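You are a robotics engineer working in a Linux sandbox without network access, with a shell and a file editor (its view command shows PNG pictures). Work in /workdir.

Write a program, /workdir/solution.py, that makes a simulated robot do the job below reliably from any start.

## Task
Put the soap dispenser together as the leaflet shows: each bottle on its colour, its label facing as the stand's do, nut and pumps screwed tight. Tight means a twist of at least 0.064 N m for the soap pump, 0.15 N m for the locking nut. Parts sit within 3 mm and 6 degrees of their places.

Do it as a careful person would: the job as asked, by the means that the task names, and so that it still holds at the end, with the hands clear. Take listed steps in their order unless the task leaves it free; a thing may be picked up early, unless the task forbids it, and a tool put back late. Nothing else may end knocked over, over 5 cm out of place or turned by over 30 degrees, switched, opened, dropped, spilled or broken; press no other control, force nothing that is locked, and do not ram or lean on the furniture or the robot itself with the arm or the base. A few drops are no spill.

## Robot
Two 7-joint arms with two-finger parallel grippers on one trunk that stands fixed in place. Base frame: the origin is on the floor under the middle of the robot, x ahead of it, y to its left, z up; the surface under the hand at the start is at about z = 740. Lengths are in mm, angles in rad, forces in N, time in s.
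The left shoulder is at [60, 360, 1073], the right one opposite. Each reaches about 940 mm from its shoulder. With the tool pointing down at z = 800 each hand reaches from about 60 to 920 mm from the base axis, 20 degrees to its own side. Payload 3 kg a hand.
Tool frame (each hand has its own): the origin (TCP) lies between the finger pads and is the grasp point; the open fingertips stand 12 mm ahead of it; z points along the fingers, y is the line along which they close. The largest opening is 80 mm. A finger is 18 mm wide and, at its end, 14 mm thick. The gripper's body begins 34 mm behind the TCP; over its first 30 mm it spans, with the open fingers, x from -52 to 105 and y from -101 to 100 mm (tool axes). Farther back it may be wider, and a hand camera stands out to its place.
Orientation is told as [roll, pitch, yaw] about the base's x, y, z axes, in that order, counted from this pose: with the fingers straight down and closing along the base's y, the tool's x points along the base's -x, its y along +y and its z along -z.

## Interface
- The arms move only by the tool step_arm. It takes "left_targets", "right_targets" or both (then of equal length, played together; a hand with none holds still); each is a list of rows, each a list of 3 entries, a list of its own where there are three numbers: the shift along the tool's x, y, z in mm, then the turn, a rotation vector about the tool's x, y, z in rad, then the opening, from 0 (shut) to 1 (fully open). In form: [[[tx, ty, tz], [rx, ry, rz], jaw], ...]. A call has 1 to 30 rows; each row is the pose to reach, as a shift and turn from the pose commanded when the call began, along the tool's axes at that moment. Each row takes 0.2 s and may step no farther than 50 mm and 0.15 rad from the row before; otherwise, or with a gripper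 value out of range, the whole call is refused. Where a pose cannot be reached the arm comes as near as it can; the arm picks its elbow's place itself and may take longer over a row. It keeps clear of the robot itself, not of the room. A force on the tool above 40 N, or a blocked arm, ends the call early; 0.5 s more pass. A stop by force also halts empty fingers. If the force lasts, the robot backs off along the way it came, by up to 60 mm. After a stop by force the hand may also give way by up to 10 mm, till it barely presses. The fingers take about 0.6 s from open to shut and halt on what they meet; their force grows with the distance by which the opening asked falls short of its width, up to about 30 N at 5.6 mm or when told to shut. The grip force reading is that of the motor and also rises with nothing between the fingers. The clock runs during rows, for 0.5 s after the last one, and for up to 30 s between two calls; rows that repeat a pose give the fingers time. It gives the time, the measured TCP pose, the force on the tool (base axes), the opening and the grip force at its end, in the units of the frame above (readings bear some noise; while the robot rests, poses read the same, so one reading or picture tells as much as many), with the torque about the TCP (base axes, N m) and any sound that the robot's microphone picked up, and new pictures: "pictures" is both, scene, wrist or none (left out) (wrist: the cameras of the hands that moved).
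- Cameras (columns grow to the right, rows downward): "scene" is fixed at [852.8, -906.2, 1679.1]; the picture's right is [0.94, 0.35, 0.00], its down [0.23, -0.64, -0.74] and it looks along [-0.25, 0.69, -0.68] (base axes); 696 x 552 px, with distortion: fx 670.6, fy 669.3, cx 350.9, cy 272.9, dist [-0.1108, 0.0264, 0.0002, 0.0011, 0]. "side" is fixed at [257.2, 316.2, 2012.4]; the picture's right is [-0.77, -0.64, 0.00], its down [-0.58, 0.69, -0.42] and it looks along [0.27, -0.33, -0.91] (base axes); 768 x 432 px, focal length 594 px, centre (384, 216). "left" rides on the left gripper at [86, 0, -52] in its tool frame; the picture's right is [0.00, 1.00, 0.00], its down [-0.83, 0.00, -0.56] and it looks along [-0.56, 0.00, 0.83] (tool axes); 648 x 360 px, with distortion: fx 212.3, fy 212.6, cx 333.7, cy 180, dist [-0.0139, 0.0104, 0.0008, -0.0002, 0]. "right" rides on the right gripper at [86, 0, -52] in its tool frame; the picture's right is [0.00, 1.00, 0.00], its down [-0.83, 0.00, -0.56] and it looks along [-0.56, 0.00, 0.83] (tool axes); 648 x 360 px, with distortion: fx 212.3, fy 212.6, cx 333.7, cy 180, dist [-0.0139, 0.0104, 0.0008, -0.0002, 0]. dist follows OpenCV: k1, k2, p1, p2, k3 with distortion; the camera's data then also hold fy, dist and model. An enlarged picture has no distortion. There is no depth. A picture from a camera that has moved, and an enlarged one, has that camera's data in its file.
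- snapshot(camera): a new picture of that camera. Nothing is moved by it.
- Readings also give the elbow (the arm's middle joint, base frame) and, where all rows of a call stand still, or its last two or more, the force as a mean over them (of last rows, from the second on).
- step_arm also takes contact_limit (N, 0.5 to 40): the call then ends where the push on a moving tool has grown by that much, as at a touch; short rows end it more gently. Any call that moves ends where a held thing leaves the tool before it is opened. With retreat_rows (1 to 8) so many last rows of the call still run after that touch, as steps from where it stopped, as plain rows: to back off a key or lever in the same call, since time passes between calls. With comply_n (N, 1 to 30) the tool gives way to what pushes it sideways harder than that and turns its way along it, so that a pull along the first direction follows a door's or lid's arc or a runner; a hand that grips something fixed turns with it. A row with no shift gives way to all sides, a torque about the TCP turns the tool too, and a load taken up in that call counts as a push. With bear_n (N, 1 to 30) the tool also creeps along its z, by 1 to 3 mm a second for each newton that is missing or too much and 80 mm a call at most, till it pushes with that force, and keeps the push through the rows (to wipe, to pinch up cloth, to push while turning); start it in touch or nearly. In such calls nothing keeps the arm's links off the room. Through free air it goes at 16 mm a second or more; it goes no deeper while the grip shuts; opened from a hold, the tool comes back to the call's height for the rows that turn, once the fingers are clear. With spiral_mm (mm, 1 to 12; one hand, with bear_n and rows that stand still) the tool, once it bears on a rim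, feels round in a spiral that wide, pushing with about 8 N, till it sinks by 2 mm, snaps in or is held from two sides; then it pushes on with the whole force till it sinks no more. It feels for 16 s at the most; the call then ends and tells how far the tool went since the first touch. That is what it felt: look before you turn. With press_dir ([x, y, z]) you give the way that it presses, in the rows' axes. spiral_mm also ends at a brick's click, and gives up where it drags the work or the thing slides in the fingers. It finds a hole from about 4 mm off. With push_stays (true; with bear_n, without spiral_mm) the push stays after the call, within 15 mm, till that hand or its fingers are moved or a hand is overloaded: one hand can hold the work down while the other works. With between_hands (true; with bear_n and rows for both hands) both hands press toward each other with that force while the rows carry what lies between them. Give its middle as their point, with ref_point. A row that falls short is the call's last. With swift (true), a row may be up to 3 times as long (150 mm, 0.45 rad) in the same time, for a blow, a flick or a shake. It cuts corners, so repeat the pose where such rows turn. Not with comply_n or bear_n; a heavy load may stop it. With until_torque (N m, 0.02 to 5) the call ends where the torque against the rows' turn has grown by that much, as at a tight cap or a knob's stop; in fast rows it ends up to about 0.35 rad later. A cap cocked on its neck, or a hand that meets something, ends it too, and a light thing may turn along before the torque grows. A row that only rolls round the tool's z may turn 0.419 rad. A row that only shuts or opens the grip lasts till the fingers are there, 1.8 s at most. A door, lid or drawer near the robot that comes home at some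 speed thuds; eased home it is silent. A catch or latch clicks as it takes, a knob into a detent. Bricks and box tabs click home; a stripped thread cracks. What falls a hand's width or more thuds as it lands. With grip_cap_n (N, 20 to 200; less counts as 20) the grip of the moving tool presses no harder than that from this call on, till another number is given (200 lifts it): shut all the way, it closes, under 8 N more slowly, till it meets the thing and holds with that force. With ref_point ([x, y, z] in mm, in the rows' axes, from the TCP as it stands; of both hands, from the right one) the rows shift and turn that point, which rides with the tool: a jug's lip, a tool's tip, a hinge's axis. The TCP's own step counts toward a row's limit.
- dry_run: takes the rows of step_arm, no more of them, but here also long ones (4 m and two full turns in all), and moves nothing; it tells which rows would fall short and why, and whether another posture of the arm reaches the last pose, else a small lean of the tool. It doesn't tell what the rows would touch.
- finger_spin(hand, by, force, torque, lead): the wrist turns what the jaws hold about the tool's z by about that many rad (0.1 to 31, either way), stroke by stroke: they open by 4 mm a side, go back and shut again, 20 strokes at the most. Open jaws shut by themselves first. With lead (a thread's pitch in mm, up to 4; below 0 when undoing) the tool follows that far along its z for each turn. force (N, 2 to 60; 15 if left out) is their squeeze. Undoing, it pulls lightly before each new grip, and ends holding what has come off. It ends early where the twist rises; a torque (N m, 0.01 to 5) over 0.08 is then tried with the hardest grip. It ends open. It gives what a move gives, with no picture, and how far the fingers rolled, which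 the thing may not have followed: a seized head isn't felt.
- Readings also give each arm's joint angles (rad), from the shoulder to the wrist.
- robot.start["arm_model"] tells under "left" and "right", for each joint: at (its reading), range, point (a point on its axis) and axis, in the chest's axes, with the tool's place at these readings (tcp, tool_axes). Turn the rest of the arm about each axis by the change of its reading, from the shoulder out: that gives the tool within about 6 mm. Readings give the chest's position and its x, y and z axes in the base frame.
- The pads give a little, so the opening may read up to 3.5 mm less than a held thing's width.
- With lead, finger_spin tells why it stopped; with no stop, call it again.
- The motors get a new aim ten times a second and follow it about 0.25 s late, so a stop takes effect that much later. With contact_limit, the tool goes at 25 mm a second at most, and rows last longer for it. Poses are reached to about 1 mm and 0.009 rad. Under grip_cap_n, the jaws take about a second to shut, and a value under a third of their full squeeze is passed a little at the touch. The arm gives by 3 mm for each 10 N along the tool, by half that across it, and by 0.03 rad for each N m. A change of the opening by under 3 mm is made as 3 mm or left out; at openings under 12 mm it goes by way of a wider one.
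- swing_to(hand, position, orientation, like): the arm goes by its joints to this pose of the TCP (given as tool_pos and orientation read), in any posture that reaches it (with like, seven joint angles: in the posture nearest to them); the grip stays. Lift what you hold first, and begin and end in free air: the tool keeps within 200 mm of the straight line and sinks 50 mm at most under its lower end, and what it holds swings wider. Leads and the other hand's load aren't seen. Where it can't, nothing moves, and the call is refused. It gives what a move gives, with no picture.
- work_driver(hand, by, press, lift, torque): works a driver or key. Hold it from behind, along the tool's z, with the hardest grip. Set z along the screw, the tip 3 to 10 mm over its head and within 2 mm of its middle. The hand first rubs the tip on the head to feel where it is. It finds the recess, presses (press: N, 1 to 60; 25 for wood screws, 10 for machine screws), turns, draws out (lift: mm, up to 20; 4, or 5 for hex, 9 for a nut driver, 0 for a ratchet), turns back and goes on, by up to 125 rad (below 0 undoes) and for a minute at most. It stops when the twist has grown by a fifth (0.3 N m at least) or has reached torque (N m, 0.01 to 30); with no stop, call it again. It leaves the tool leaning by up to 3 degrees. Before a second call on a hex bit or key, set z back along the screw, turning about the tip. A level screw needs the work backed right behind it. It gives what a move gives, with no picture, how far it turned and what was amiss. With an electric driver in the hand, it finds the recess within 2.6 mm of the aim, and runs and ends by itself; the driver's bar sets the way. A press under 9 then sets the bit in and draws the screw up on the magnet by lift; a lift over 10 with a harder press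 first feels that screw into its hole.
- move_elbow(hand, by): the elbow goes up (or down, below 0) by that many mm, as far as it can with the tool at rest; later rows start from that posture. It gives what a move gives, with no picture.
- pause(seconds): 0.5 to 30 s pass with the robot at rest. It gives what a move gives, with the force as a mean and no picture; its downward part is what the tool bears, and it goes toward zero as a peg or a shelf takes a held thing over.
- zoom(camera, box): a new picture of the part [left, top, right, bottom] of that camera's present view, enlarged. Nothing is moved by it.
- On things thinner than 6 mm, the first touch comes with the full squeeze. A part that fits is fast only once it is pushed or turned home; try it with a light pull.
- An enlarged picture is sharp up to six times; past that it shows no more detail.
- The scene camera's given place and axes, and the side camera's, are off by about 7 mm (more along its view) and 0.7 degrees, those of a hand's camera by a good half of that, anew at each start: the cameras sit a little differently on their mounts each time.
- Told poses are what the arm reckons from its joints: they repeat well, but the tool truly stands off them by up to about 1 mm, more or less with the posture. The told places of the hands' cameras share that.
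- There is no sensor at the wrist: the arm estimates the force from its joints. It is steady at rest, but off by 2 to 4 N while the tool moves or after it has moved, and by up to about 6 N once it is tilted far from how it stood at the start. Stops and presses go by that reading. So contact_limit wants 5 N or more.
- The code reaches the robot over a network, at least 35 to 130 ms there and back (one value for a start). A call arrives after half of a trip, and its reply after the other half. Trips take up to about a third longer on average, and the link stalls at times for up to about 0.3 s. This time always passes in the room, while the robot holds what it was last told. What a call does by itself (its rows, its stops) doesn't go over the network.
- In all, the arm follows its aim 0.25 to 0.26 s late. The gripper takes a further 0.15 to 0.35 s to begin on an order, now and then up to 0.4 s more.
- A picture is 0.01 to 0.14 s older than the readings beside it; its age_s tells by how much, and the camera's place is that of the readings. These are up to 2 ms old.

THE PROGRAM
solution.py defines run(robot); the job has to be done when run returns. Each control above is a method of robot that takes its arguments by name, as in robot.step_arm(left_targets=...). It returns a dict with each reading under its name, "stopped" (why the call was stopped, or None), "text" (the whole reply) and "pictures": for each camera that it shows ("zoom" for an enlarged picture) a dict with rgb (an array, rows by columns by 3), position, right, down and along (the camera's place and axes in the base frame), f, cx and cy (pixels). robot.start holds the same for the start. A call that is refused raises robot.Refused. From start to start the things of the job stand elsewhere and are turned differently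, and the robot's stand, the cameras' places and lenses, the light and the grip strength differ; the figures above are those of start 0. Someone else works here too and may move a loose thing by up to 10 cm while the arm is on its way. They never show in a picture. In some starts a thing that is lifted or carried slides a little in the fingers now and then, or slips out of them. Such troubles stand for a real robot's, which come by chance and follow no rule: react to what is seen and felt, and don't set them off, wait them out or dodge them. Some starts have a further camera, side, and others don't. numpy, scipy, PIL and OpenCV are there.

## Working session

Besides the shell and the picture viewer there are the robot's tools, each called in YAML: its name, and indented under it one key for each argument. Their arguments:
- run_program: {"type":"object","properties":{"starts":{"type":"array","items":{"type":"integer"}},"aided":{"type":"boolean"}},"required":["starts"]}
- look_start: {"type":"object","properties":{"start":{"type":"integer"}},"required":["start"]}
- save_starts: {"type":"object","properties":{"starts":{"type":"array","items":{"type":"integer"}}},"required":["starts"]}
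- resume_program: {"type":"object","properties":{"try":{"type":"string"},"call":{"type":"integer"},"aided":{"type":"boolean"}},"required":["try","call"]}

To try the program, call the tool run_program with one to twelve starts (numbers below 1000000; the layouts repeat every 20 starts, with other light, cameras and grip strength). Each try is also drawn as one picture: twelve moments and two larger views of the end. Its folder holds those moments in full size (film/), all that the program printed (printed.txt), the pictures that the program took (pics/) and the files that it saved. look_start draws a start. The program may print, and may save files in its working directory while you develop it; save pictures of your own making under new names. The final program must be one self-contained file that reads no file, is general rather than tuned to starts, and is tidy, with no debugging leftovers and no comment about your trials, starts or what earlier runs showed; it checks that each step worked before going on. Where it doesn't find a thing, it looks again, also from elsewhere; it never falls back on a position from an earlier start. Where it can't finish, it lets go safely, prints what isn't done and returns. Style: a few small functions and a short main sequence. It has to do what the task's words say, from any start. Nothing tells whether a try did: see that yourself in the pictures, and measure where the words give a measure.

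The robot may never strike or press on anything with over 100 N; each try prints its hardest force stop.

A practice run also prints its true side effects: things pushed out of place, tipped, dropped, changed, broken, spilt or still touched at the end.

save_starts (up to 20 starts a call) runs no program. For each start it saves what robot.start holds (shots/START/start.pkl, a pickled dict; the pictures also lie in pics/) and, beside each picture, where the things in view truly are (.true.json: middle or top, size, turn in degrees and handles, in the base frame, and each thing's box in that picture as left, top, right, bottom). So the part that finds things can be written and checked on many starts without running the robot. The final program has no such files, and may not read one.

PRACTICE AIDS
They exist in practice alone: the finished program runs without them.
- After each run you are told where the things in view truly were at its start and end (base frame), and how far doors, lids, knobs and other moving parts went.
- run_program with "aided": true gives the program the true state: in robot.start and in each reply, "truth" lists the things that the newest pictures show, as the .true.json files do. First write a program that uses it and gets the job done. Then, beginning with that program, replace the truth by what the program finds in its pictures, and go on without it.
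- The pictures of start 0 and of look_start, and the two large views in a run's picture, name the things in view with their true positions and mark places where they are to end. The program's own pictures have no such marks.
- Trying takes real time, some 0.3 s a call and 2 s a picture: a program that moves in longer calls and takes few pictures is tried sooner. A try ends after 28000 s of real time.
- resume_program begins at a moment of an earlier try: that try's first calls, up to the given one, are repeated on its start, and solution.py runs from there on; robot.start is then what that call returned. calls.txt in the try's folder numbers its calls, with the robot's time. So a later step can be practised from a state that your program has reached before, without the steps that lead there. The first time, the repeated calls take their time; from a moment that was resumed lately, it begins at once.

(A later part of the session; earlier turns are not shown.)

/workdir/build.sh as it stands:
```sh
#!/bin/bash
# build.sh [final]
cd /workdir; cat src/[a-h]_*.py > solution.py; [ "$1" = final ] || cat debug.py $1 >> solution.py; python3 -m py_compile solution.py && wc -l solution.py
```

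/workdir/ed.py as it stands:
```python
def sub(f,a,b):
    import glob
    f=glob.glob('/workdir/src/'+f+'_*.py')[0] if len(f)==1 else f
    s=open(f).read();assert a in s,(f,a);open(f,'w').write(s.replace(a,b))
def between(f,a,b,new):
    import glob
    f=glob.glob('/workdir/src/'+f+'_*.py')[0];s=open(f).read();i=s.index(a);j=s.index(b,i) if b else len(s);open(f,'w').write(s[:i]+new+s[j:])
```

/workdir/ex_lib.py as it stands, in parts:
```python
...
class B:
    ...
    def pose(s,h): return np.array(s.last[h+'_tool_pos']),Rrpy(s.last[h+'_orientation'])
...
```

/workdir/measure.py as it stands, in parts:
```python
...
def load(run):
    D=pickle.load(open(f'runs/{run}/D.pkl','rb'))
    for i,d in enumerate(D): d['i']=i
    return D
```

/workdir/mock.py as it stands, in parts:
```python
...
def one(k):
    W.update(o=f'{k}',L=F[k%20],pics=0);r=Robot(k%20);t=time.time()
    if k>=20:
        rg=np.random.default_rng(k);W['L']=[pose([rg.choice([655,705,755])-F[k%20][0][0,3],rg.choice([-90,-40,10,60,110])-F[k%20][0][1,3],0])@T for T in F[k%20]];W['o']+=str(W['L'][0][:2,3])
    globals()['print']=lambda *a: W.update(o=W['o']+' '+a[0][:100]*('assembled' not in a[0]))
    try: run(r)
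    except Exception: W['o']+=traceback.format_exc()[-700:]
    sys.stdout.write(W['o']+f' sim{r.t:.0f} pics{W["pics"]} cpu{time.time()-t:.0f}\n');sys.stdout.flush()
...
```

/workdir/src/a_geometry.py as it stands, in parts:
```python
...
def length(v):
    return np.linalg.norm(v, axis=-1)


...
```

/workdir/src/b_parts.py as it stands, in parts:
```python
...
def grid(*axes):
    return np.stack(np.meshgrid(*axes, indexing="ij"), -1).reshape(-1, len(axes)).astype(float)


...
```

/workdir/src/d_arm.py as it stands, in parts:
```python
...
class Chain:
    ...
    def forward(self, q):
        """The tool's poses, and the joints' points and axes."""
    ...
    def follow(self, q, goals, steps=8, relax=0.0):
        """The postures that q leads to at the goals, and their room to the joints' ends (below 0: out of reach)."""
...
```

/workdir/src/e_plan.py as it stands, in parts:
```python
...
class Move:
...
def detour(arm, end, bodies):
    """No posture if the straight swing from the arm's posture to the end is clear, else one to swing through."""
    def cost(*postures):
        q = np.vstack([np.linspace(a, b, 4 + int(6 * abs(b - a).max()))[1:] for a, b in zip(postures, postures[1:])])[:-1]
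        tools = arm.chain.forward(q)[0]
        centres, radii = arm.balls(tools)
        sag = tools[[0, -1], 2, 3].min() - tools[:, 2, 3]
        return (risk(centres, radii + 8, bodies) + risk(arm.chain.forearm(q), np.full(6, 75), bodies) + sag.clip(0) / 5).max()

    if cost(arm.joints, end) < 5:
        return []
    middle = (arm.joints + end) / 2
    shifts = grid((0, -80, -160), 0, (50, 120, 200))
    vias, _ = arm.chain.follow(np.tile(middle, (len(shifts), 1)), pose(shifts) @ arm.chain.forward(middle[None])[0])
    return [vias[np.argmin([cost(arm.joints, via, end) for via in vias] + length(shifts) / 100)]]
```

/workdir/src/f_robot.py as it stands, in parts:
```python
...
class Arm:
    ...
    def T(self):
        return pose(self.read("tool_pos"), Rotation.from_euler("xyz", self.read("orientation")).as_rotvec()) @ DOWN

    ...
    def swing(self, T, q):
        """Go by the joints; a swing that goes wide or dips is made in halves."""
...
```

```bash
cd /workdir && python3 - <<'E'
from ed import *
sub('e', "4 + int(6 * abs(b - a).max())", "5 + int(18 * abs(b - a).max())")
E
./build.sh && time python3 newlay.py - 48 155 2>&1 | tail -20; cat newlay.py
```

```text
1728 solution.py
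"""mock on made-up layouts: parts drawn from different layouts, jittered"""
import mock,sys
from mock import *
SH=[None,LEAFLET,BAR,*BOTTLES.values(),NUT,PUMP,PUMP,PUMP]
F0=dict(enumerate(F)) if isinstance(F,list) else dict(F)
def layout(k):
    rg=np.random.default_rng(k)
    S=pose([rg.choice([655,655,705,755]),rg.choice([-90,-40,10,60,110]),BOARD])
    def rel(j,i): return pose((S-F0[j][0])[:3,3]*(1,1,0))@F0[j][i]
    L=[S,rel(rg.integers(20),1)];B=[(S,RACK.solids),(S,STAND.solids),(L[1],LEAFLET.solids)]
    for i in range(2,10):
        sh=SH[i]
        while 1:
            T=rel(rg.integers(20),i if i in(2,6) else rg.integers(3,6) if i<6 else rg.integers(7,10))
            inrack=sh is PUMP and T[2,2]>.7
            if not inrack and not (sh is BAR and rg.random()<.5):
                T=nudged(T,np.r_[rg.uniform(-30,30,2),0,0,0,rg.uniform(-.3,.3) if sh is BAR else rg.uniform(-3.2,3.2)],sh.middle)
                for _ in range(4): T=pose(-distance(carry(T,sh.hull),[(S,GROUND)]).min()*Z)@T
            b=balls(sh.solids);c=carry(T,b[:,:3])
            u=c-L[1][:3,3]
            if point(T,sh.middle)[0]>885 or ((u[:,0]>-8)&(abs(u[:,1])<205)).any(): continue
            if (distance(c,B[int(inrack):])-b[:,3]).min()>(3 if sh is PUMP else 14): break
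        L.append(T);B.append((T,sh.solids))
    return L
def one(k):
    L=layout(k);W.update(o=f'{k} {L[0][:2,3].astype(int).tolist()}',L=L,pics=0);r=Robot(k%20)
    def pr(a):
        if 'assembled' not in a:
            p=W['b'].loose[0];W['o']=W['o'].replace(' SEARCH','').split(' MISHAP')[0][:200]+f' FAIL {p.name} {(p.middle-L[0][:3,3]).round().tolist()} axis{p.T[:3,2].round(1).tolist()} '+a[8:70]
    mock.print=pr
    _p=persist
    def pers(name,tries,step,*a):
        n=W['o'].count('get at')
        def st(*a):
            if W['o'].count('get at')>n+2 and step is mock.install: raise Mishap('gave up')
            return step(*a)
        return _p(name,tries,st,*a)
    mock.persist=pers
    try: mock.run(r)
    except Exception: W['o']+=' FAIL '+traceback.format_exc()[-500:]
    open('newlay.txt','a').write(W['o']+'\n')
if __name__=='__main__':
    from multiprocessing import Pool
    open('newlay.txt','w')
    Pool(2).map(one,range(int(sys.argv[1]),int(sys.argv[2])) if sys.argv[1]!='-' else map(int,sys.argv[2:]),1)
real	0m12.992s
user	0m22.892s
sys	0m0.297s
```

```bash
cd /workdir && cat newlay.txt | cut -c1-400; cat mock.py
```

```text
155 [655, -40] ye:l42/55 bl:l42/35 bl:l42/0 gr:l42/0 ba:r52/0 nu:l24/35| pu:r30/23| pu:r30/15| SWING(r113,d24,s20) pu:r48/1 pu:r30/45|
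48 [655, -40] pu:r13/7* ye:l42/0 bl:r42/36 bl:r42/0 gr:l42/0 ba:r52/0 nu:r24/27| pu:r5/0 pu:r30/35| pu:r30/54| pu:l30/55|
"""kinematic mock: perfect perception, tests planning logic"""
import os
os.environ['OPENBLAS_NUM_THREADS']='1'
import time,sys,pickle,glob,traceback
for f in sorted(glob.glob('src/[a-h]_*.py')): exec(compile(open(f).read(),f,'exec'))
np.set_printoptions(suppress=True,linewidth=200,precision=1)
F=pickle.load(open('found.pkl','rb'));W={}
class Robot:
    class Refused(Exception): pass
    def __init__(s,k):
        s.start=pickle.load(open(f'shots/{k}/start.pkl','rb'));s.t=0
        s.ch={n:Chain(s.start['arm_model'][n],pose(s.start['chest position'])) for n in('left','right')}
        s.q={n:np.array(s.start[n+'_joint angles']) for n in s.ch};s.w={n:80 for n in s.ch};s.tz=0
    def reply(s,stopped=None):
        r=dict(stopped=stopped,text='',time_s=s.t)
        for n in s.ch:
            T=s.ch[n].forward(s.q[n][None])[0][0]
            r.update({n+'_tool_pos':T[:3,3],n+'_orientation':Rotation.from_matrix((T@DOWN)[:3,:3]).as_euler('xyz'),n+'_joint angles':s.q[n],n+'_grip_width':s.w[n],n+'_torque':[0,0,s.tz],n+'_contact_force':[0,0,0]})
        return r
    def swing_to(s,hand,position,orientation,like):
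        b=W['b'];a=b.arms[hand=='right']
        q,room=s.ch[hand].follow(np.array([like]),(pose(position,Rotation.from_euler('xyz',orientation).as_rotvec())@DOWN)[None],20)
        if room[0]<0: raise s.Refused('reach')
        T=s.ch[hand].forward(np.linspace(s.q[hand],q[0],30))[0];P=T[:,:3,3]
        r=risk(*a.balls(T),b.bodies(*[W.get('p')]*bool(a.load))+b.arms[hand=='left'].bodies()).max()
        u=unit(P[-1]-P[0]);dev=length(np.cross(P-P[0],u)).max();sink=min(P[0,2],P[-1,2])-P[:,2].min()
        if r>20 or dev>200 or sink>50: W['o']+=f' SWING(r{r:.0f},d{dev:.0f},s{sink:.0f})'+(f' {hand} {P[0]}>{P[-1]} z{T[0,:3,2]} '+str([int(risk(*a.balls(T),[x]).max()) for x in b.bodies()+b.arms[hand=='left'].bodies()])+str(risk(*a.balls(T),b.bodies()).argmax())+' '.join(f.name for f in traceback.extract_stack()[-7:-2]))*('V' in os.environ)
        s.q[hand]=q[0];s.t+=3;return s.reply()
    def step_arm(s,left_targets=None,right_targets=None,**k):
        n='left' if left_targets else 'right';rows=left_targets or right_targets;T0=s.ch[n].forward(s.q[n][None])[0][0];s.t+=.7
        assert len(rows)<=30
        if 'contact_limit' in k and s.w[n] and rows[0][2]==0: rows=rows[:-1] or rows
        for sh,tu,j in rows:
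            T=T0@pose(sh,tu);q,room=s.ch[n].follow(s.q[n][None],T[None],5);s.q[n]=q[0];s.t+=.2
            w=j*80 or W['w'];s.t+=1.*(w!=s.w[n]);s.w[n]=w
            if j: s.tz=0
            if len(rows)==1 and abs(tu[2]-.06)<1e-6: s.tz=.4
        if room[0]<-.01: W['o']+=f' SHORT({-room[0]*300:.0f})'+(f' {n} {T0[:3,3]}>{T[:3,3]} z{T[:3,2]} q{q[0]} '+' '.join(f.name for f in traceback.extract_stack()[-8:-3]))*('V' in os.environ)
        return s.reply()
    def finger_spin(s,hand,by,torque,force): s.w[hand]=38;return s.reply('the twist at the wrist rose to the torque asked for')
    def zoom(s,camera,box):
        W['pics']+=1;return dict(s.reply(),pictures={'zoom':s.start['pictures'][camera]})
def survey(s):
    W['b']=s;L=W['L'];s.board=L[0].copy();s.board[2,3]=BOARD;s.stand.T=s.board;s.stand.lost=False
    for t,T in zip(s.things[1:],L[1:]): t.T=s.grounded(t,T);t.lost=False
    list(s.stations());return []
Bench.survey=survey
Evidence.at=lambda s,c,p:-abs(p[:,1]-W['b'].board[1,3]-PLACES[list(HUES).index(c)])
def align(shape,views,placed,slack,*a): return np.zeros(len(slack)),.7
def fit(shape,T,*a): return T,.7
def orient(shape,T,*a): return T,1
def spot(s,t,*a): W['o']+=' SEARCH'*t.lost;t.lost=False;return True
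Bench.spot=spot
_take,_screw,_withdraw=take,screw,withdraw
def take(b,p,arm,g,*a):
    W.update(w=g.width,p=p);W['o']+=f' {p.name.replace("locking ","")[:2]}:{arm.name[0]}{g.width:.0f}/{np.degrees(np.arccos(-(p.T@g.taking)[2,2].clip(-1,1))):.0f}'+'*'*int(g.off[0]!=0);return _take(b,p,arm,g,*a)
def screw(b,p):
    seat=b.seat(p)
    W.update(w=THREADS[p.shape].width,seat=seat[2,3]+THREADS[p.shape].height,end=seat);W['o']+='|';return _screw(b,p)
def withdraw(b,p,*a):
    p.T=W.pop('end') if 'end' in W else b.grounded(p,p.T);return _withdraw(b,p,*a)
_push=push
def push(b,p,m):
    W['o']+=f' PUSH{m.arm.name[0]}{m.grip.opening:.0f}{(m.goal-p.T)[:2,3].round().astype(int).tolist()}c{m.cost:.0f}';return _push(b,p,m)
_mi=Mishap.__init__
def mi(s,*a): _mi(s,*a);W['o']+=f' MISHAP({a[0][:40]})'
Mishap.__init__=mi
def one(k):
    W.update(o=f'{k}',L=F[k%20],pics=0);r=Robot(k%20);t=time.time()
    if k>=20:
        rg=np.random.default_rng(k);W['L']=[pose([rg.choice([655,705,755])-F[k%20][0][0,3],rg.choice([-90,-40,10,60,110])-F[k%20][0][1,3],0])@T for T in F[k%20]];W['o']+=str(W['L'][0][:2,3])
    globals()['print']=lambda *a: W.update(o=W['o']+' '+a[0][:100]*('assembled' not in a[0]))
    try: run(r)
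    except Exception: W['o']+=traceback.format_exc()[-700:]
    sys.stdout.write(W['o']+f' sim{r.t:.0f} pics{W["pics"]} cpu{time.time()-t:.0f}\n');sys.stdout.flush()
if __name__=='__main__':
    from multiprocessing import Pool
    Pool(2).map(one,[int(a) for a in sys.argv[1:]] or range(20),1)
```

```bash
cd /workdir && V=1 python3 newlay.py - 155; cat newlay.txt
```

```text
155 [655, -40] ye:l42/55 bl:l42/35 bl:l42/0 gr:l42/0 ba:r52/0 nu:l24/35| pu:r30/23| pu:r30/15| SWING(r113,d24,s20) right [465.5 -91.7 954.6]>[655. -40. 947.] z[ 0.4 -0.3 -0.9] [0, 0, 0, 0, 112, 0, 0]23screw close_in hover travel swing pu:r48/1 pu:r30/45|
```

```bash
cd /workdir && cat > t43.py <<'E'
import newlay, mock
from mock import *
_d=mock.detour
def det(arm,end,bodies):
    v=_d(arm,end,bodies)
    if v:
        print('from',arm.T[:3,3],arm.joints,'to',arm.chain.forward(end[None])[0][0,:3,3],end,'via',arm.chain.forward(v[0][None])[0][0,:3,3],v[0],'mid',arm.chain.forward((arm.joints+end)[None]/2)[0][0,:3,3])
    return v
mock.detour=det
newlay.one(155)
E
python3 t43.py | tail -4
```

```text
from [ 759.  -364.8  955.2] [-0.2  0.5  0.2  1.7  0.4  0.8 -1.4] to [ 651.6   24.2 1021.9] [ 1.1  0.5 -0.4  1.7 -1.2  1.  -1.1] via [ 707.1 -172.2  986.2] [ 0.4  0.4 -0.1  1.7 -0.4  1.  -1.3] mid [ 707.1 -172.2  936.2]
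from [628.6  38.7 962.1] [ 1.1  0.6 -0.4  1.7 -1.2  1.  -1. ] to [655.  22. 947.] [ 0.5  0.6  0.1  1.5 -0.1  1.  -2.8] via [636.5  11.8 977.4] [ 0.8  0.5 -0.1  1.6 -0.6  1.1 -1.9] mid [636.5  11.8 927.4]
from [ 534.4 -436.6  956.3] [-0.2 -0.1  0.   2.6  0.   0.4 -0. ] to [ 650.7  -40.  1021.2] [ 1.8  1.2 -1.3  2.3  0.1 -0.4 -2. ] via [ 599.7 -342.2 1018.1] [ 1.9  0.2 -1.9  2.4 -0.1  0.5 -1. ] mid [ 599.6 -342.3  818.1]
from [621.7 -39.9 972.9] [ 1.8  1.3 -1.3  2.3  0.2 -0.4 -2. ] to [655. -40. 947.] [ 0.5  0.5  0.   1.7 -0.   1.  -1.1] via [465.5 -91.7 954.6] [ 2.4  0.3 -1.7  2.5 -0.3  0.6 -1.2] mid [625.5 -91.7 754.6]
```

```bash
cd /workdir && python3 - <<'E'
from ed import *
sub('e', '"""No posture if the straight swing from the arm\'s posture to the end is clear, else one to swing through."""', '"""The raised postures to swing through on the way to the end; none if the straight swing is clear."""')
between('e', "    middle = (arm.joints + end) / 2\n", None, '''    marks, routes = np.linspace(arm.joints, end, 3), []
    for shift in grid((0, -80, -160), 0, (50, 120, 200)):
        first, middle, last = arm.chain.follow(marks, pose(shift) @ arm.chain.forward(marks)[0])[0]
        routes += [(cost(arm.joints, *vias, end) + length(shift) / 100 + 5 * len(vias), vias) for vias in ([middle], [first, last])]
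    return min(routes, key=lambda route: route[0])[1]
''')
E
tail -22 src/e_plan.py; ./build.sh; V=1 python3 newlay.py - 155 48; cat newlay.txt
```

```text
    shifts = 30 * unit(np.linspace(-arm.aim[:3, 2], Z, 4))
    cost = np.max([risk(*arm.balls(pose(share * shifts) @ arm.aim), bodies) for share in (0.25, 0.5, 0.75)], 0)
    cost += risk(*arm.balls(pose(shifts) @ arm.aim), bodies, (0, 10, 22, 40)) + np.linspace(0, 2, 4)
    return pose(shifts[cost.argmin()]) @ arm.aim


def detour(arm, end, bodies):
    """The raised postures to swing through on the way to the end; none if the straight swing is clear."""
    def cost(*postures):
        q = np.vstack([np.linspace(a, b, 5 + int(18 * abs(b - a).max()))[1:] for a, b in zip(postures, postures[1:])])[:-1]
        tools = arm.chain.forward(q)[0]
        centres, radii = arm.balls(tools)
        sag = tools[[0, -1], 2, 3].min() - tools[:, 2, 3]
        return (risk(centres, radii + 8, bodies) + risk(arm.chain.forearm(q), np.full(6, 75), bodies) + sag.clip(0) / 5).max()

    if cost(arm.joints, end) < 5:
        return []
    marks, routes = np.linspace(arm.joints, end, 3), []
    for shift in grid((0, -80, -160), 0, (50, 120, 200)):
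        first, middle, last = arm.chain.follow(marks, pose(shift) @ arm.chain.forward(marks)[0])[0]
        routes += [(cost(arm.joints, *vias, end) + length(shift) / 100 + 5 * len(vias), vias) for vias in ([middle], [first, last])]
    return min(routes, key=lambda route: route[0])[1]
1729 solution.py
155 [655, -40] ye:l42/55 bl:l42/35 bl:l42/0 gr:l42/0 ba:r52/0 nu:l24/35| pu:r30/23| pu:r30/15| pu:r48/1 pu:r30/45|
48 [655, -40] pu:r13/7* ye:l42/0 bl:r42/36 bl:r42/0 gr:l42/0 ba:r52/0 nu:r24/27| pu:r5/0 pu:r30/35| pu:r30/54| pu:l30/55|
```

```bash
cd /workdir && time python3 newlay.py 0 160; grep -c . newlay.txt; grep -E "FAIL|SWING|SHORT" newlay.txt | cut -c1-330
```

```text
Still running in the background as job /tmp/bash_jobs.1000/355f78c9adec (pid 4135).
```

```bash
cat /tmp/bash_jobs.1000/355f78c9adec/stdout /tmp/bash_jobs.1000/355f78c9adec/stderr
```

```text
160
20 [755, -40] ye:l42/8 bl:l42/8 gr:l42/0 gr:l42/0 gr:r42/0 ba:r52/0 nu:r24/2| pu:r30/0| SHORT(24) pu:r30/35| pu:r41/0 pu:r30/45|
22 [755, -40] ye:l42/0 bl:l42/8 gr:l42/20 SHORT(19) SHORT(16) SHORT(32) MISHAP(the hand met something on its way to the) SEARCH gr:r42/0 ba:r52/0 nu:r24/20| pu:r30/8| pu:r5/15 pu:r30/45| pu:r30/0|
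103 [705, -40] pu:r13/1 ye:l42/0 bl:l42/16 bl:l42/0 gr:r42/0 ba:r52/0 nu:r24/3| pu:r30/15| pu:r30/47| pu:l30/45| SHORT(39)
105 [655, 60] ye:l42/0 bl:l42/25 bl:l42/0 SHORT(54) SHORT(46) SHORT(38) MISHAP(the hand met something on its way to the) SEARCH gr:l42/0 ba:l52/0 nu:l24/0| pu:r30/14| pu:r30/23| pu:r30/42|
122 [755, 110] nu:l24/20 ye:l42/0 bl:l42/0 gr:l42/35 gr:l42/0 ba:l52/0 nu:r24/0 SHORT(11)| pu:r30/46| pu:r30/20| pu:r30/8|
136 [755, -90] ye:r42/15 ye:r42/0 bl:r42/0 gr:r42/35 ba:r52/0 nu:r24/45| pu:r41/15 pu:r30/45| pu:r41/45 pu:r30/25 SWING(r0,d139,s72)| pu:r5/45 pu:r30/45|

real	14m56.850s
user	29m15.354s
sys	0m14.459s
```

```bash
cd /workdir && cp newlay.txt newlay1.txt; V=1 python3 newlay.py - 22 105 122 136 20 103; cat newlay.txt; python3 - <<'E'
import pickle
s=pickle.load(open('/workdir/shots/0/start.pkl','rb'))
for n in ('left','right'): print(s['arm_model'][n]['range'])
E
```

```text
105 [655, 60] ye:l42/0 bl:l42/25 bl:l42/0 SHORT(54) left [518.4 338.3 947.1]>[518.3 338.5 889.6] z[-0.  0. -1.] q[ 2.2 -0.1 -2.2  2.5 -0.2  0.5  2.1] shift carry_out close_in move play SHORT(46) left [518.1 338.6 889.9]>[518.3 338.5 889.9] z[-0.  0. -1.] q[ 2.3 -0.1 -2.3  2.5 -0.1  0.5  2.1] carry_out close_in lower move play SHORT(38) left [518.2 338.6 890.1]>[518.3 338.5 844.6] z[-0.  0. -1.] q[ 2.9 -0.2 -2.9  2.5 -0.1  0.4  2.1] shift carry_out close_in lower feel MISHAP(the hand met something on its way to the) SEARCH gr:l42/0 ba:l52/0 nu:l24/0| pu:r30/14| pu:r30/23| pu:r30/42|
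22 [755, -40] ye:l42/0 bl:l42/8 gr:l42/20 SHORT(19) right [ 475. -260.  947.]>[ 475. -260.  879.] z[ 0. -0. -1.] q[ 2.1 -0.1 -1.9  2.6 -0.1  0.5  2.1] shift carry_out close_in move play SHORT(16) right [ 474.8 -260.1  879.3]>[ 475.  -260.   879.3] z[-0. -0. -1.] q[ 2.1 -0.  -1.9  2.6 -0.1  0.5  2.1] carry_out close_in lower move play SHORT(32) right [ 474.9 -260.1  879.4]>[ 475. -260.  834.] z[-0.  0. -1.] q[ 2.9 -0.2 -2.7  2.6 -0.2  0.4  2.1] shift carry_out close_in lower feel MISHAP(the hand met something on its way to the) SEARCH gr:r42/0 ba:r52/0 nu:r24/20| pu:r30/8| pu:r5/15 pu:r30/45| pu:r30/0|
122 [755, 110] nu:l24/20 ye:l42/0 bl:l42/0 gr:l42/35 gr:l42/0 ba:l52/0 nu:r24/0 SHORT(11) right [ 495. -330.  800.]>[ 495. -285.  950.] z[ 0. -0. -1.] q[-0.8 -0.2  1.   2.6  0.3  0.7 -3.6] take take rise move play| pu:r30/46| pu:r30/20| pu:r30/8|
136 [755, -90] ye:r42/15 ye:r42/0 bl:r42/0 gr:r42/35 ba:r52/0 nu:r24/45| pu:r41/15 pu:r30/45| pu:r41/45 pu:r30/25 SWING(r0,d139,s72) right [ 494.  -384.8 1057.1]>[ 750.9  -90.  1021.9] z[ 0.5  0.2 -0.9] [0, 0, 0, 0, 0, 0, 0]24relocate put hover travel swing| pu:r5/45 pu:r30/45|
20 [755, -40] ye:l42/8 bl:l42/8 gr:l42/0 gr:l42/0 gr:r42/0 ba:r52/0 nu:r24/2| pu:r30/0| SHORT(24) right [755.   22.  888.6]>[755.   22.  891.6] z[-0. -0. -1.] q[ 0.4  1.1  0.3  0.9 -0.3  1.2 -3.6] install screw screw aim_nozzle play pu:r30/35| pu:r41/0 pu:r30/45|
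103 [705, -40] pu:r13/1 ye:l42/0 bl:l42/16 bl:l42/0 gr:r42/0 ba:r52/0 nu:r24/3| pu:r30/15| pu:r30/47| pu:l30/45| SHORT(39) left [ 705.  -102.   888.6]>[ 705.  -102.   891.6] z[-0.  0. -1.] q[ 0.8  1.1 -0.4  0.8  0.4  1.2  2.1] install screw screw aim_nozzle play
[[-2.86234, 2.86234], [-1.72788, 1.72788], [-2.86234, 2.86234], [0.10472, 3.03687], [-2.86234, 2.86234], [-0.57596, 3.12414], [-3.64774, 2.07694]]
[[-2.86234, 2.86234], [-1.72788, 1.72788], [-2.86234, 2.86234], [0.10472, 3.03687], [-2.86234, 2.86234], [-0.57596, 3.12414], [-3.64774, 2.07694]]
```

```bash
cd /workdir && python3 - <<'E'
from ed import *
between('f', "    def swing(self, T, q):\n", "        orientation = Rotation", '''    def swing(self, T, q, halvings=3):
        """Go by the joints; a swing that goes wide or dips is made in halves."""
        postures = np.linspace(self.joints, q, 9)
        way = self.chain.forward(postures)[0]
        wide, dips = length((way[4] - (self.T + T) / 2)[:3, 3]) > 120, way[:, 2, 3].min() < way[[0, -1], 2, 3].min() - 35
        if halvings and (wide or dips):
            self.swing(way[4], postures[4], halvings - 1)
            return self.swing(T, q, halvings - 1)
''')
E
sed -n '/def swing/,/def set_jaws/p' src/f_robot.py; ./build.sh; V=1 python3 newlay.py - 136 155; cat newlay.txt; python3 mock.py | cut -c1-200; rm -rf bak/src_037; cp -r src bak/src_037; cat debug.py
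```

```text
    def swing(self, T, q, halvings=3):
        """Go by the joints; a swing that goes wide or dips is made in halves."""
        postures = np.linspace(self.joints, q, 9)
        way = self.chain.forward(postures)[0]
        wide, dips = length((way[4] - (self.T + T) / 2)[:3, 3]) > 120, way[:, 2, 3].min() < way[[0, -1], 2, 3].min() - 35
        if halvings and (wide or dips):
            self.swing(way[4], postures[4], halvings - 1)
            return self.swing(T, q, halvings - 1)
        orientation = Rotation.from_matrix((T @ DOWN)[:3, :3]).as_euler("xyz")
        reply = self.call("swing_to", hand=self.name, position=T[:3, 3].tolist(), orientation=orientation.tolist(), like=q.tolist())
        self.aim = self.T if reply["stopped"] or self.short_of(T) else T
        if reply["stopped"]:
            raise Mishap(reply["stopped"])

    def set_jaws(self, opening, **options):
1731 solution.py
155 [655, -40] ye:l42/55 bl:l42/35 bl:l42/0 gr:l42/0 ba:r52/0 nu:l24/35| pu:r30/23| pu:r30/15| pu:r48/1 pu:r30/45|
136 [755, -90] ye:r42/15 ye:r42/0 bl:r42/0 gr:r42/35 ba:r52/0 nu:r24/45| pu:r41/15 pu:r30/45| pu:r41/45 pu:r30/25| pu:r5/45 pu:r30/45|
0 ye:l42/0 bl:l42/35 bl:l42/0 gr:l42/0 ba:r52/0 nu:r24/3| pu:r30/0| pu:r41/30 pu:r30/45| pu:r41/30 pu:r30/45|  sim659 pics113 cpu10
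1 gr:l42/6* ye:l42/0 bl:l42/35 bl:l42/0 gr:l42/45 gr:l42/0 ba:l52/0 nu:l24/2| pu:l30/25| pu:r30/25 pu:r30/45| pu:r41/15 pu:r30/35|  sim744 pics125 cpu14
2 nu:l24/20 pu:r45/1 ye:l42/0 bl:l42/25 bl:l42/0 gr:l42/0 ba:l52/0 nu:r24/0| pu:l30/45| pu:r13/0 pu:r30/45| pu:r30/45|  sim765 pics119 cpu12
3 ye:r42/0 bl:r42/0 gr:l42/0 ba:r52/0 nu:r24/2| pu:r30/15| pu:l30/0 pu:l30/25| pu:l41/15 pu:r30/45|  sim668 pics107 cpu9
4 ye:l42/0 bl:l42/0 gr:l42/0 ba:r52/0 nu:r24/20| pu:l30/25 pu:l30/25| pu:r41/30 pu:r30/45| pu:r41/1 pu:r30/45|  sim687 pics113 cpu10
5 ye:l42/26 bl:l42/0 gr:l42/0 ba:l52/0 nu:l24/0| pu:l30/15 pu:l30/45| pu:r41/0 pu:r30/45| pu:r41/30 pu:r30/35|  sim677 pics113 cpu10
6 ye:r42/0 bl:r42/15 bl:r42/0 gr:l42/0 ba:r52/0 nu:l24/36| pu:r30/16| pu:r30/5| pu:r30/16|  sim633 pics101 cpu9
7 ye:l42/0 bl:l42/0 gr:l42/0 ba:l52/0 nu:l24/5| pu:r30/20| pu:l5/3 pu:r30/45| pu:r41/30 pu:r30/45|  sim665 pics107 cpu9
8 nu:r24/2* ye:l42/0 bl:l42/0 gr:r42/0 ba:l52/0 nu:r24/0| pu:r30/0| pu:r41/30 pu:r30/35| pu:r48/30 pu:r30/45|  sim679 pics113 cpu11
9 pu:l41/16 ye:r42/16 bl:l42/0 gr:l42/0 ba:l52/0 nu:l24/46| pu:l30/35| pu:r30/15| pu:l30/45|  sim646 pics101 cpu9
10 ye:l42/0 bl:l42/0 gr:l42/0 ba:r52/0 nu:l24/35| pu:r41/30 pu:r30/15| pu:r41/30 pu:r30/45| pu:r41/4 pu:r30/35|  sim687 pics113 cpu10
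11 pu:l41/15 pu:r30/6* ye:l42/0 bl:l42/26 bl:l42/0 gr:l42/0 ba:l52/0 nu:r24/20| pu:l30/0 pu:l30/25| pu:r30/45| pu:l30/45|  sim748 pics119 cpu13
12 pu:r45/15 ye:l42/0 bl:r42/20 bl:r42/0 gr:l42/0 ba:r52/0 nu:r24/20| pu:r5/0 pu:r30/45| pu:r41/30 pu:r30/45| pu:r30/35|  sim720 pics119 cpu11
13 ye:l42/26 bl:l42/0 gr:l42/0 ba:l52/0 nu:l24/1| pu:r30/45| pu:r30/24| pu:r41/2 pu:r30/35|  sim613 pics101 cpu9
14 ba:r52/0 pu:r13/1 ye:l42/0 bl:l42/0 gr:l42/0 ba:r52/0 nu:r24/0| pu:r41/0 pu:l30/45| pu:r41/30 pu:r30/35| pu:r30/55|  sim707 pics119 cpu10
15 ye:l42/0 bl:l42/0 gr:l42/35 gr:l42/0 ba:l52/0 nu:l24/32| pu:r30/25| pu:r30/43| pu:r41/15 pu:r30/35|  sim635 pics107 cpu9
16 nu:r24/8 ye:r42/36 ye:l42/0 bl:l42/0 gr:l42/0 gr:l42/8 ba:l52/0 nu:r24/0| pu:l30/26| pu:r30/35 pu:l30/45| pu:r30/35|  sim738 pics119 cpu11
17 ba:r52/0 pu:r13/3* ye:l42/0 bl:r42/0 gr:r22/0 ba:r52/0 nu:r24/0| pu:l30/24| pu:r41/30 pu:r30/45| pu:r30/55|  sim681 pics113 cpu12
18 ye:l42/0 bl:r42/0 gr:l42/0 ba:l52/0 nu:l24/1| pu:r30/5| pu:r41/30 pu:r30/45| pu:r13/14 pu:r30/15|  sim654 pics107 cpu10
19 pu:l41/15 ye:r42/35 bl:l42/0 gr:l42/0 ba:l52/0 nu:l24/45| pu:l5/0 pu:r30/45| pu:l30/45| pu:r41/30 pu:r30/45|  sim725 pics113 cpu11


# ================= development only
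import time as _time, traceback as _tb, pickle as _pk, sys as _sys
np.set_printoptions(suppress=True, linewidth=250, precision=1)
_S = dict(t=0, n=0, truth=[], views=[], bench=None)
_F = open('log.txt', 'w')
def _log(*a): print(f"{_S['t']:.0f}", *a, file=_F, flush=True)
def _d(A, B, mid=(0, 0, 0)): return f"d{point(B, mid) - point(A, mid)} r{np.degrees(turn_of(B @ inverse(A)))}"
def _p(T, mid=(0, 0, 0)): return f"{point(T, mid)} tilt{np.degrees(np.arccos(T[2, 2].clip(-1, 1))):.0f} yaw{np.degrees(np.arctan2(T[1, 0], T[0, 0])):.0f}"
def _tr(part):
    key = part.name.split()[0] if 'bottle' in part.name else part.name.split()[-1]
    c = [t for t in _S['truth'] if key in t['name']]
    if not c or part.T is None: return ''
    t = min(c, key=lambda t: length(part.middle - t['centre']))
    return f"TRUE {t['centre']} y{t['yaw']:.0f} t{t['tilt']:.0f}"
_call = Arm.call
def call(self, control, **k):
    try: r = _call(self, control, **k)
    except Mishap as e: _log('REFUSED', control, str(e)[:300]); raise
    _S['t'] = r.get('time_s', _S['t']); _S['n'] += 1
    if control == 'zoom': _S['truth'] = r.get('truth', [])
    else:
        extra = [l[:200] for l in r['text'].split('\n') if not l.startswith(('left_', 'right_', 'chest', 'time')) and 'joints allow' not in l]
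        o = {a: b for a, b in k.items() if a in ('contact_limit', 'until_torque', 'spiral_mm')}
        _log(' .', _S['n'], self.name[0], control[:5], len(k.get(self.name + '_targets', [])), *o, self.T[:3, 3], 'e', self.T[:3, 3] - ((self.aim @ pose(*k[self.name + '_targets'][-1][:2]))[:3, 3] if control == 'step_arm' else k.get('position', self.T[:3, 3])), 'F', self.read('contact_force'), 'Tz', self.read('torque')[2], 'w', self.width, 'g%.0f' % self.read('finger_force'), 'j7 %.1f' % self.joints[6], *extra)
    return r
Arm.call = call
_vi = View.__init__
def vi(self, picture, arm, wide):
    _vi(self, picture, arm, wide); self.n = len(_S['views'])
    _S['views'].append(dict({k: v for k, v in picture.items() if k != 'rgb'}, hand=arm.name, wide=wide, tool=arm.T, width=arm.width, truth=_S['truth'], call=_S['n'],
                            things=[(t.T, t.lost or t not in _S['bench'].things) for t in _S['all']], stand=(_S['bench'].stand.T, _S['bench'].stand.shape.solids, _S['bench'].stand.shape.edges), load=arm.load and arm.load[0]))
View.__init__ = vi
_mi = Mishap.__init__
def mi(self, *a): _mi(self, *a); _log('MISHAP', *a)
Mishap.__init__ = mi
def _wrap(owner, name, after=None, before=None):
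    f = owner[name] if isinstance(owner, dict) else getattr(owner, name)
    def g(*a, **k):
        b = before(*a) if before else None; t = _time.process_time()
        r = f(*a, **k); _S['cpu'] = _time.process_time() - t
        if after: after(r, b, *a)
        return r
    owner.__setitem__(name, g) if isinstance(owner, dict) else setattr(owner, name, g)
_G = globals()
_wrap(Bench, '__init__', lambda r, b, s, robot: _S.update(bench=s, all=s.things[1:]))
_wrap(_G, 'align', lambda r, b, *a: _S.update(share=round(float(r[1]), 2), step=r[0], hist=_S.get('hist', [])[-4:] + [(r[0], round(float(r[1]), 2))]))
_wrap(_G, 'find', lambda r, b, *a: _S.update(score=round(float(r[1]), 2)))
_wrap(_G, 'calibrate', lambda r, b, T, v, arms, *a: _log('calibrate', _p(r[0]), _d(T, r[0]), round(r[1], 2), [a.mount[:3, 3] for a in arms], len(v)))
_wrap(_G, 'zero_on_pads', lambda r, b, *a: _log('pads', np.round(_S['step'], 2).tolist(), _S['share']))
_wrap(Bench, 'spot', lambda r, b, s, t, *a: _log('spot', t.name, r, _S['score'], t.T is not None and _p(t.T, t.shape.middle), 'cpu %.1f' % _S['cpu']))
_wrap(_G, 'orient', lambda r, b, sh, T, *a: _log('orient', _p(r[0], sh.middle), 'sure %.2f' % r[1]))
_wrap(Bench, 'search', None, lambda s, t: _log('SEARCH', t.name))
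_wrap(_G, 'plan_move', lambda m, b, p, g, bo, ar, fit_: _log('plan', p.name, 'fit' if fit_ else 'stage', len(g), 'cpu %.1f' % _S['cpu'], m and f"{m.arm.name} w{m.grip.width:.0f} tilt{np.degrees(np.arccos(-(p.T @ m.grip.taking)[2, 2])):.0f}>{np.degrees(np.arccos(-(m.goal @ m.grip.T)[2, 2].clip(-1,1))):.0f} off{m.grip.off * (1, 1, 1, 57, 57, 57)} cost {m.cost:.1f} to {_p(m.goal, p.shape.middle)}"))
_rf = Bench.refit
def rf(s, p, v):
    T = p.T
    try: _rf(s, p, v)
    finally: _log('refit', _sys._getframe(1).f_code.co_name, p.name, 'v', [x.n for x in v], 'share', _S['share'], _p(p.T, p.shape.middle), _d(T, p.T, p.shape.middle), _tr(p))
Bench.refit = rf
_wrap(_G, 'check_load', lambda v, b, s, p, a: _log('inhand', p.name, 'v', len(_S['views']) - 1, 'share', _S['hist'][-2][1], _S['share'], _S['hist'][-1][0] * (1, 1, 1, 57, 57, 57), 'kept' if b is a.load else 'UPDATED', _p(p.T, p.shape.middle), _tr(p)), lambda s, p, a: a.load)
_wrap(Bench, 'spot_at_seat', lambda r, b, s, t, *a: _log('atseat', t.name, r, _S['share']))
for _n in ('tighten_nut', 'tighten_pump'): _wrap(_G, _n, lambda r, b, *a: _log('TIGHTEN', r))
_wrap(_G, 'screw', lambda r, b, s, p: _log('screwed', p.name, r, _tr(p)))
_wrap(_G, 'install', lambda r, b, s, p: (_log('INSTALL', p.name, r), _dump()))
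def _dump():
    b = _S['bench']; _pk.dump(dict(views=_S['views'], stand=b.board, mounts={a.name: a.mount for a in b.arms}), open('V.pkl', 'wb'))
_run = run
def run(robot):
    try: _run(robot)
    except Exception: _log(_tb.format_exc()); print(_tb.format_exc()[-100:])
    _dump(); print('t', _S['t'], 'calls', _S['n'], 'mishaps', open('log.txt').read().count('MISHAP'))
_wrap(_G, 'plan_push', lambda m, b, p, *a: _log('plan', p.name, 'push', 0, 'cpu %.1f' % _S['cpu'], m and f"{m.arm.name} wP way{(m.goal - p.T)[:2, 3]} open{m.grip.opening:.0f} cost {m.cost:.1f} from {_p(p.T, p.shape.middle)}"))
```

```bash
cd /workdir; df -h . | tail -1; cat ev.sh lg.sh sm.py
```

```text
/dev/vda        252G  3.9G   78G   5% /
#!/bin/bash
# ev.sh run_start t0 [t1]
awk -v a=$2 -v b=${3:-99999} '$1>=a && $1<=b' runs/$1/log.txt | grep -v "  \. " | grep -E "plan|MISHAP|DROP|spot|atseat|REFUSED" | grep -v "None$" | tr -s ' ' | sed 's/locking //; s/cpu [0-9.]*//; s/\[ /[/g; s/ \]/]/g; s/; the commanded.*//' | cut -c1-150
#!/bin/bash
# lg.sh run_start t0 t1 [width]
awk -v a=$2 -v b=$3 '$1>=a && $1<=b' /workdir/runs/$1/log.txt | tr -s ' ' | sed 's/; the commanded pose is now the measured one//; s/\[ /[/g; s/ \]/]/g; s/locking //; s/stops so far[^N]*N//; s/the force on the tool changed by as much as was asked/TOUCH/; s/ bottle//' | cut -c1-${4:-170}
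import sys,re,glob
for d in sorted(glob.glob(f'runs/{sys.argv[1]}*')):
    o=d.split('start')[1]+':'
    for l in open(d+'/log.txt'):
        l=l.replace('locking ','').replace(' bottle','');w=l.split()
        if len(w)<2: continue
        if len(sys.argv)>2 and w[0].isdigit() and int(w[0])>int(sys.argv[2]): break
        if w[1]=='plan' and w[7]!='None': o+=f" {w[0]}{w[2][:2]}{'>' if w[3]=='fit' else '^' if w[3]=='push' else '~'}{w[7][0]}{w[8][1:]}"
        if w[1]=='MISHAP':
            m=l.split('MISHAP')[1];k=[b for a,b in(('left the tool','SLIP'),("where it was",'MOVED'),('has slipped','slid'),('met something','MET'),('get hold','NOHOLD'),('go in','NOTIN'),('get tight','NOTTIGHT'),('be seen','UNSEEN'),('get at','NOWAY')) if a in m]
            o+=f" !{w[0]}"+(k[0] if k else '('+m.strip()[:70]+')')
        if w[1]=='TIGHTEN': o+=' T' if w[2]=='True' else ' t-'
        if w[1]=='INSTALL' and w[3]=='True': o+='.'
        if 'Traceback' in l: o+=' CRASH'
    print(o)
```

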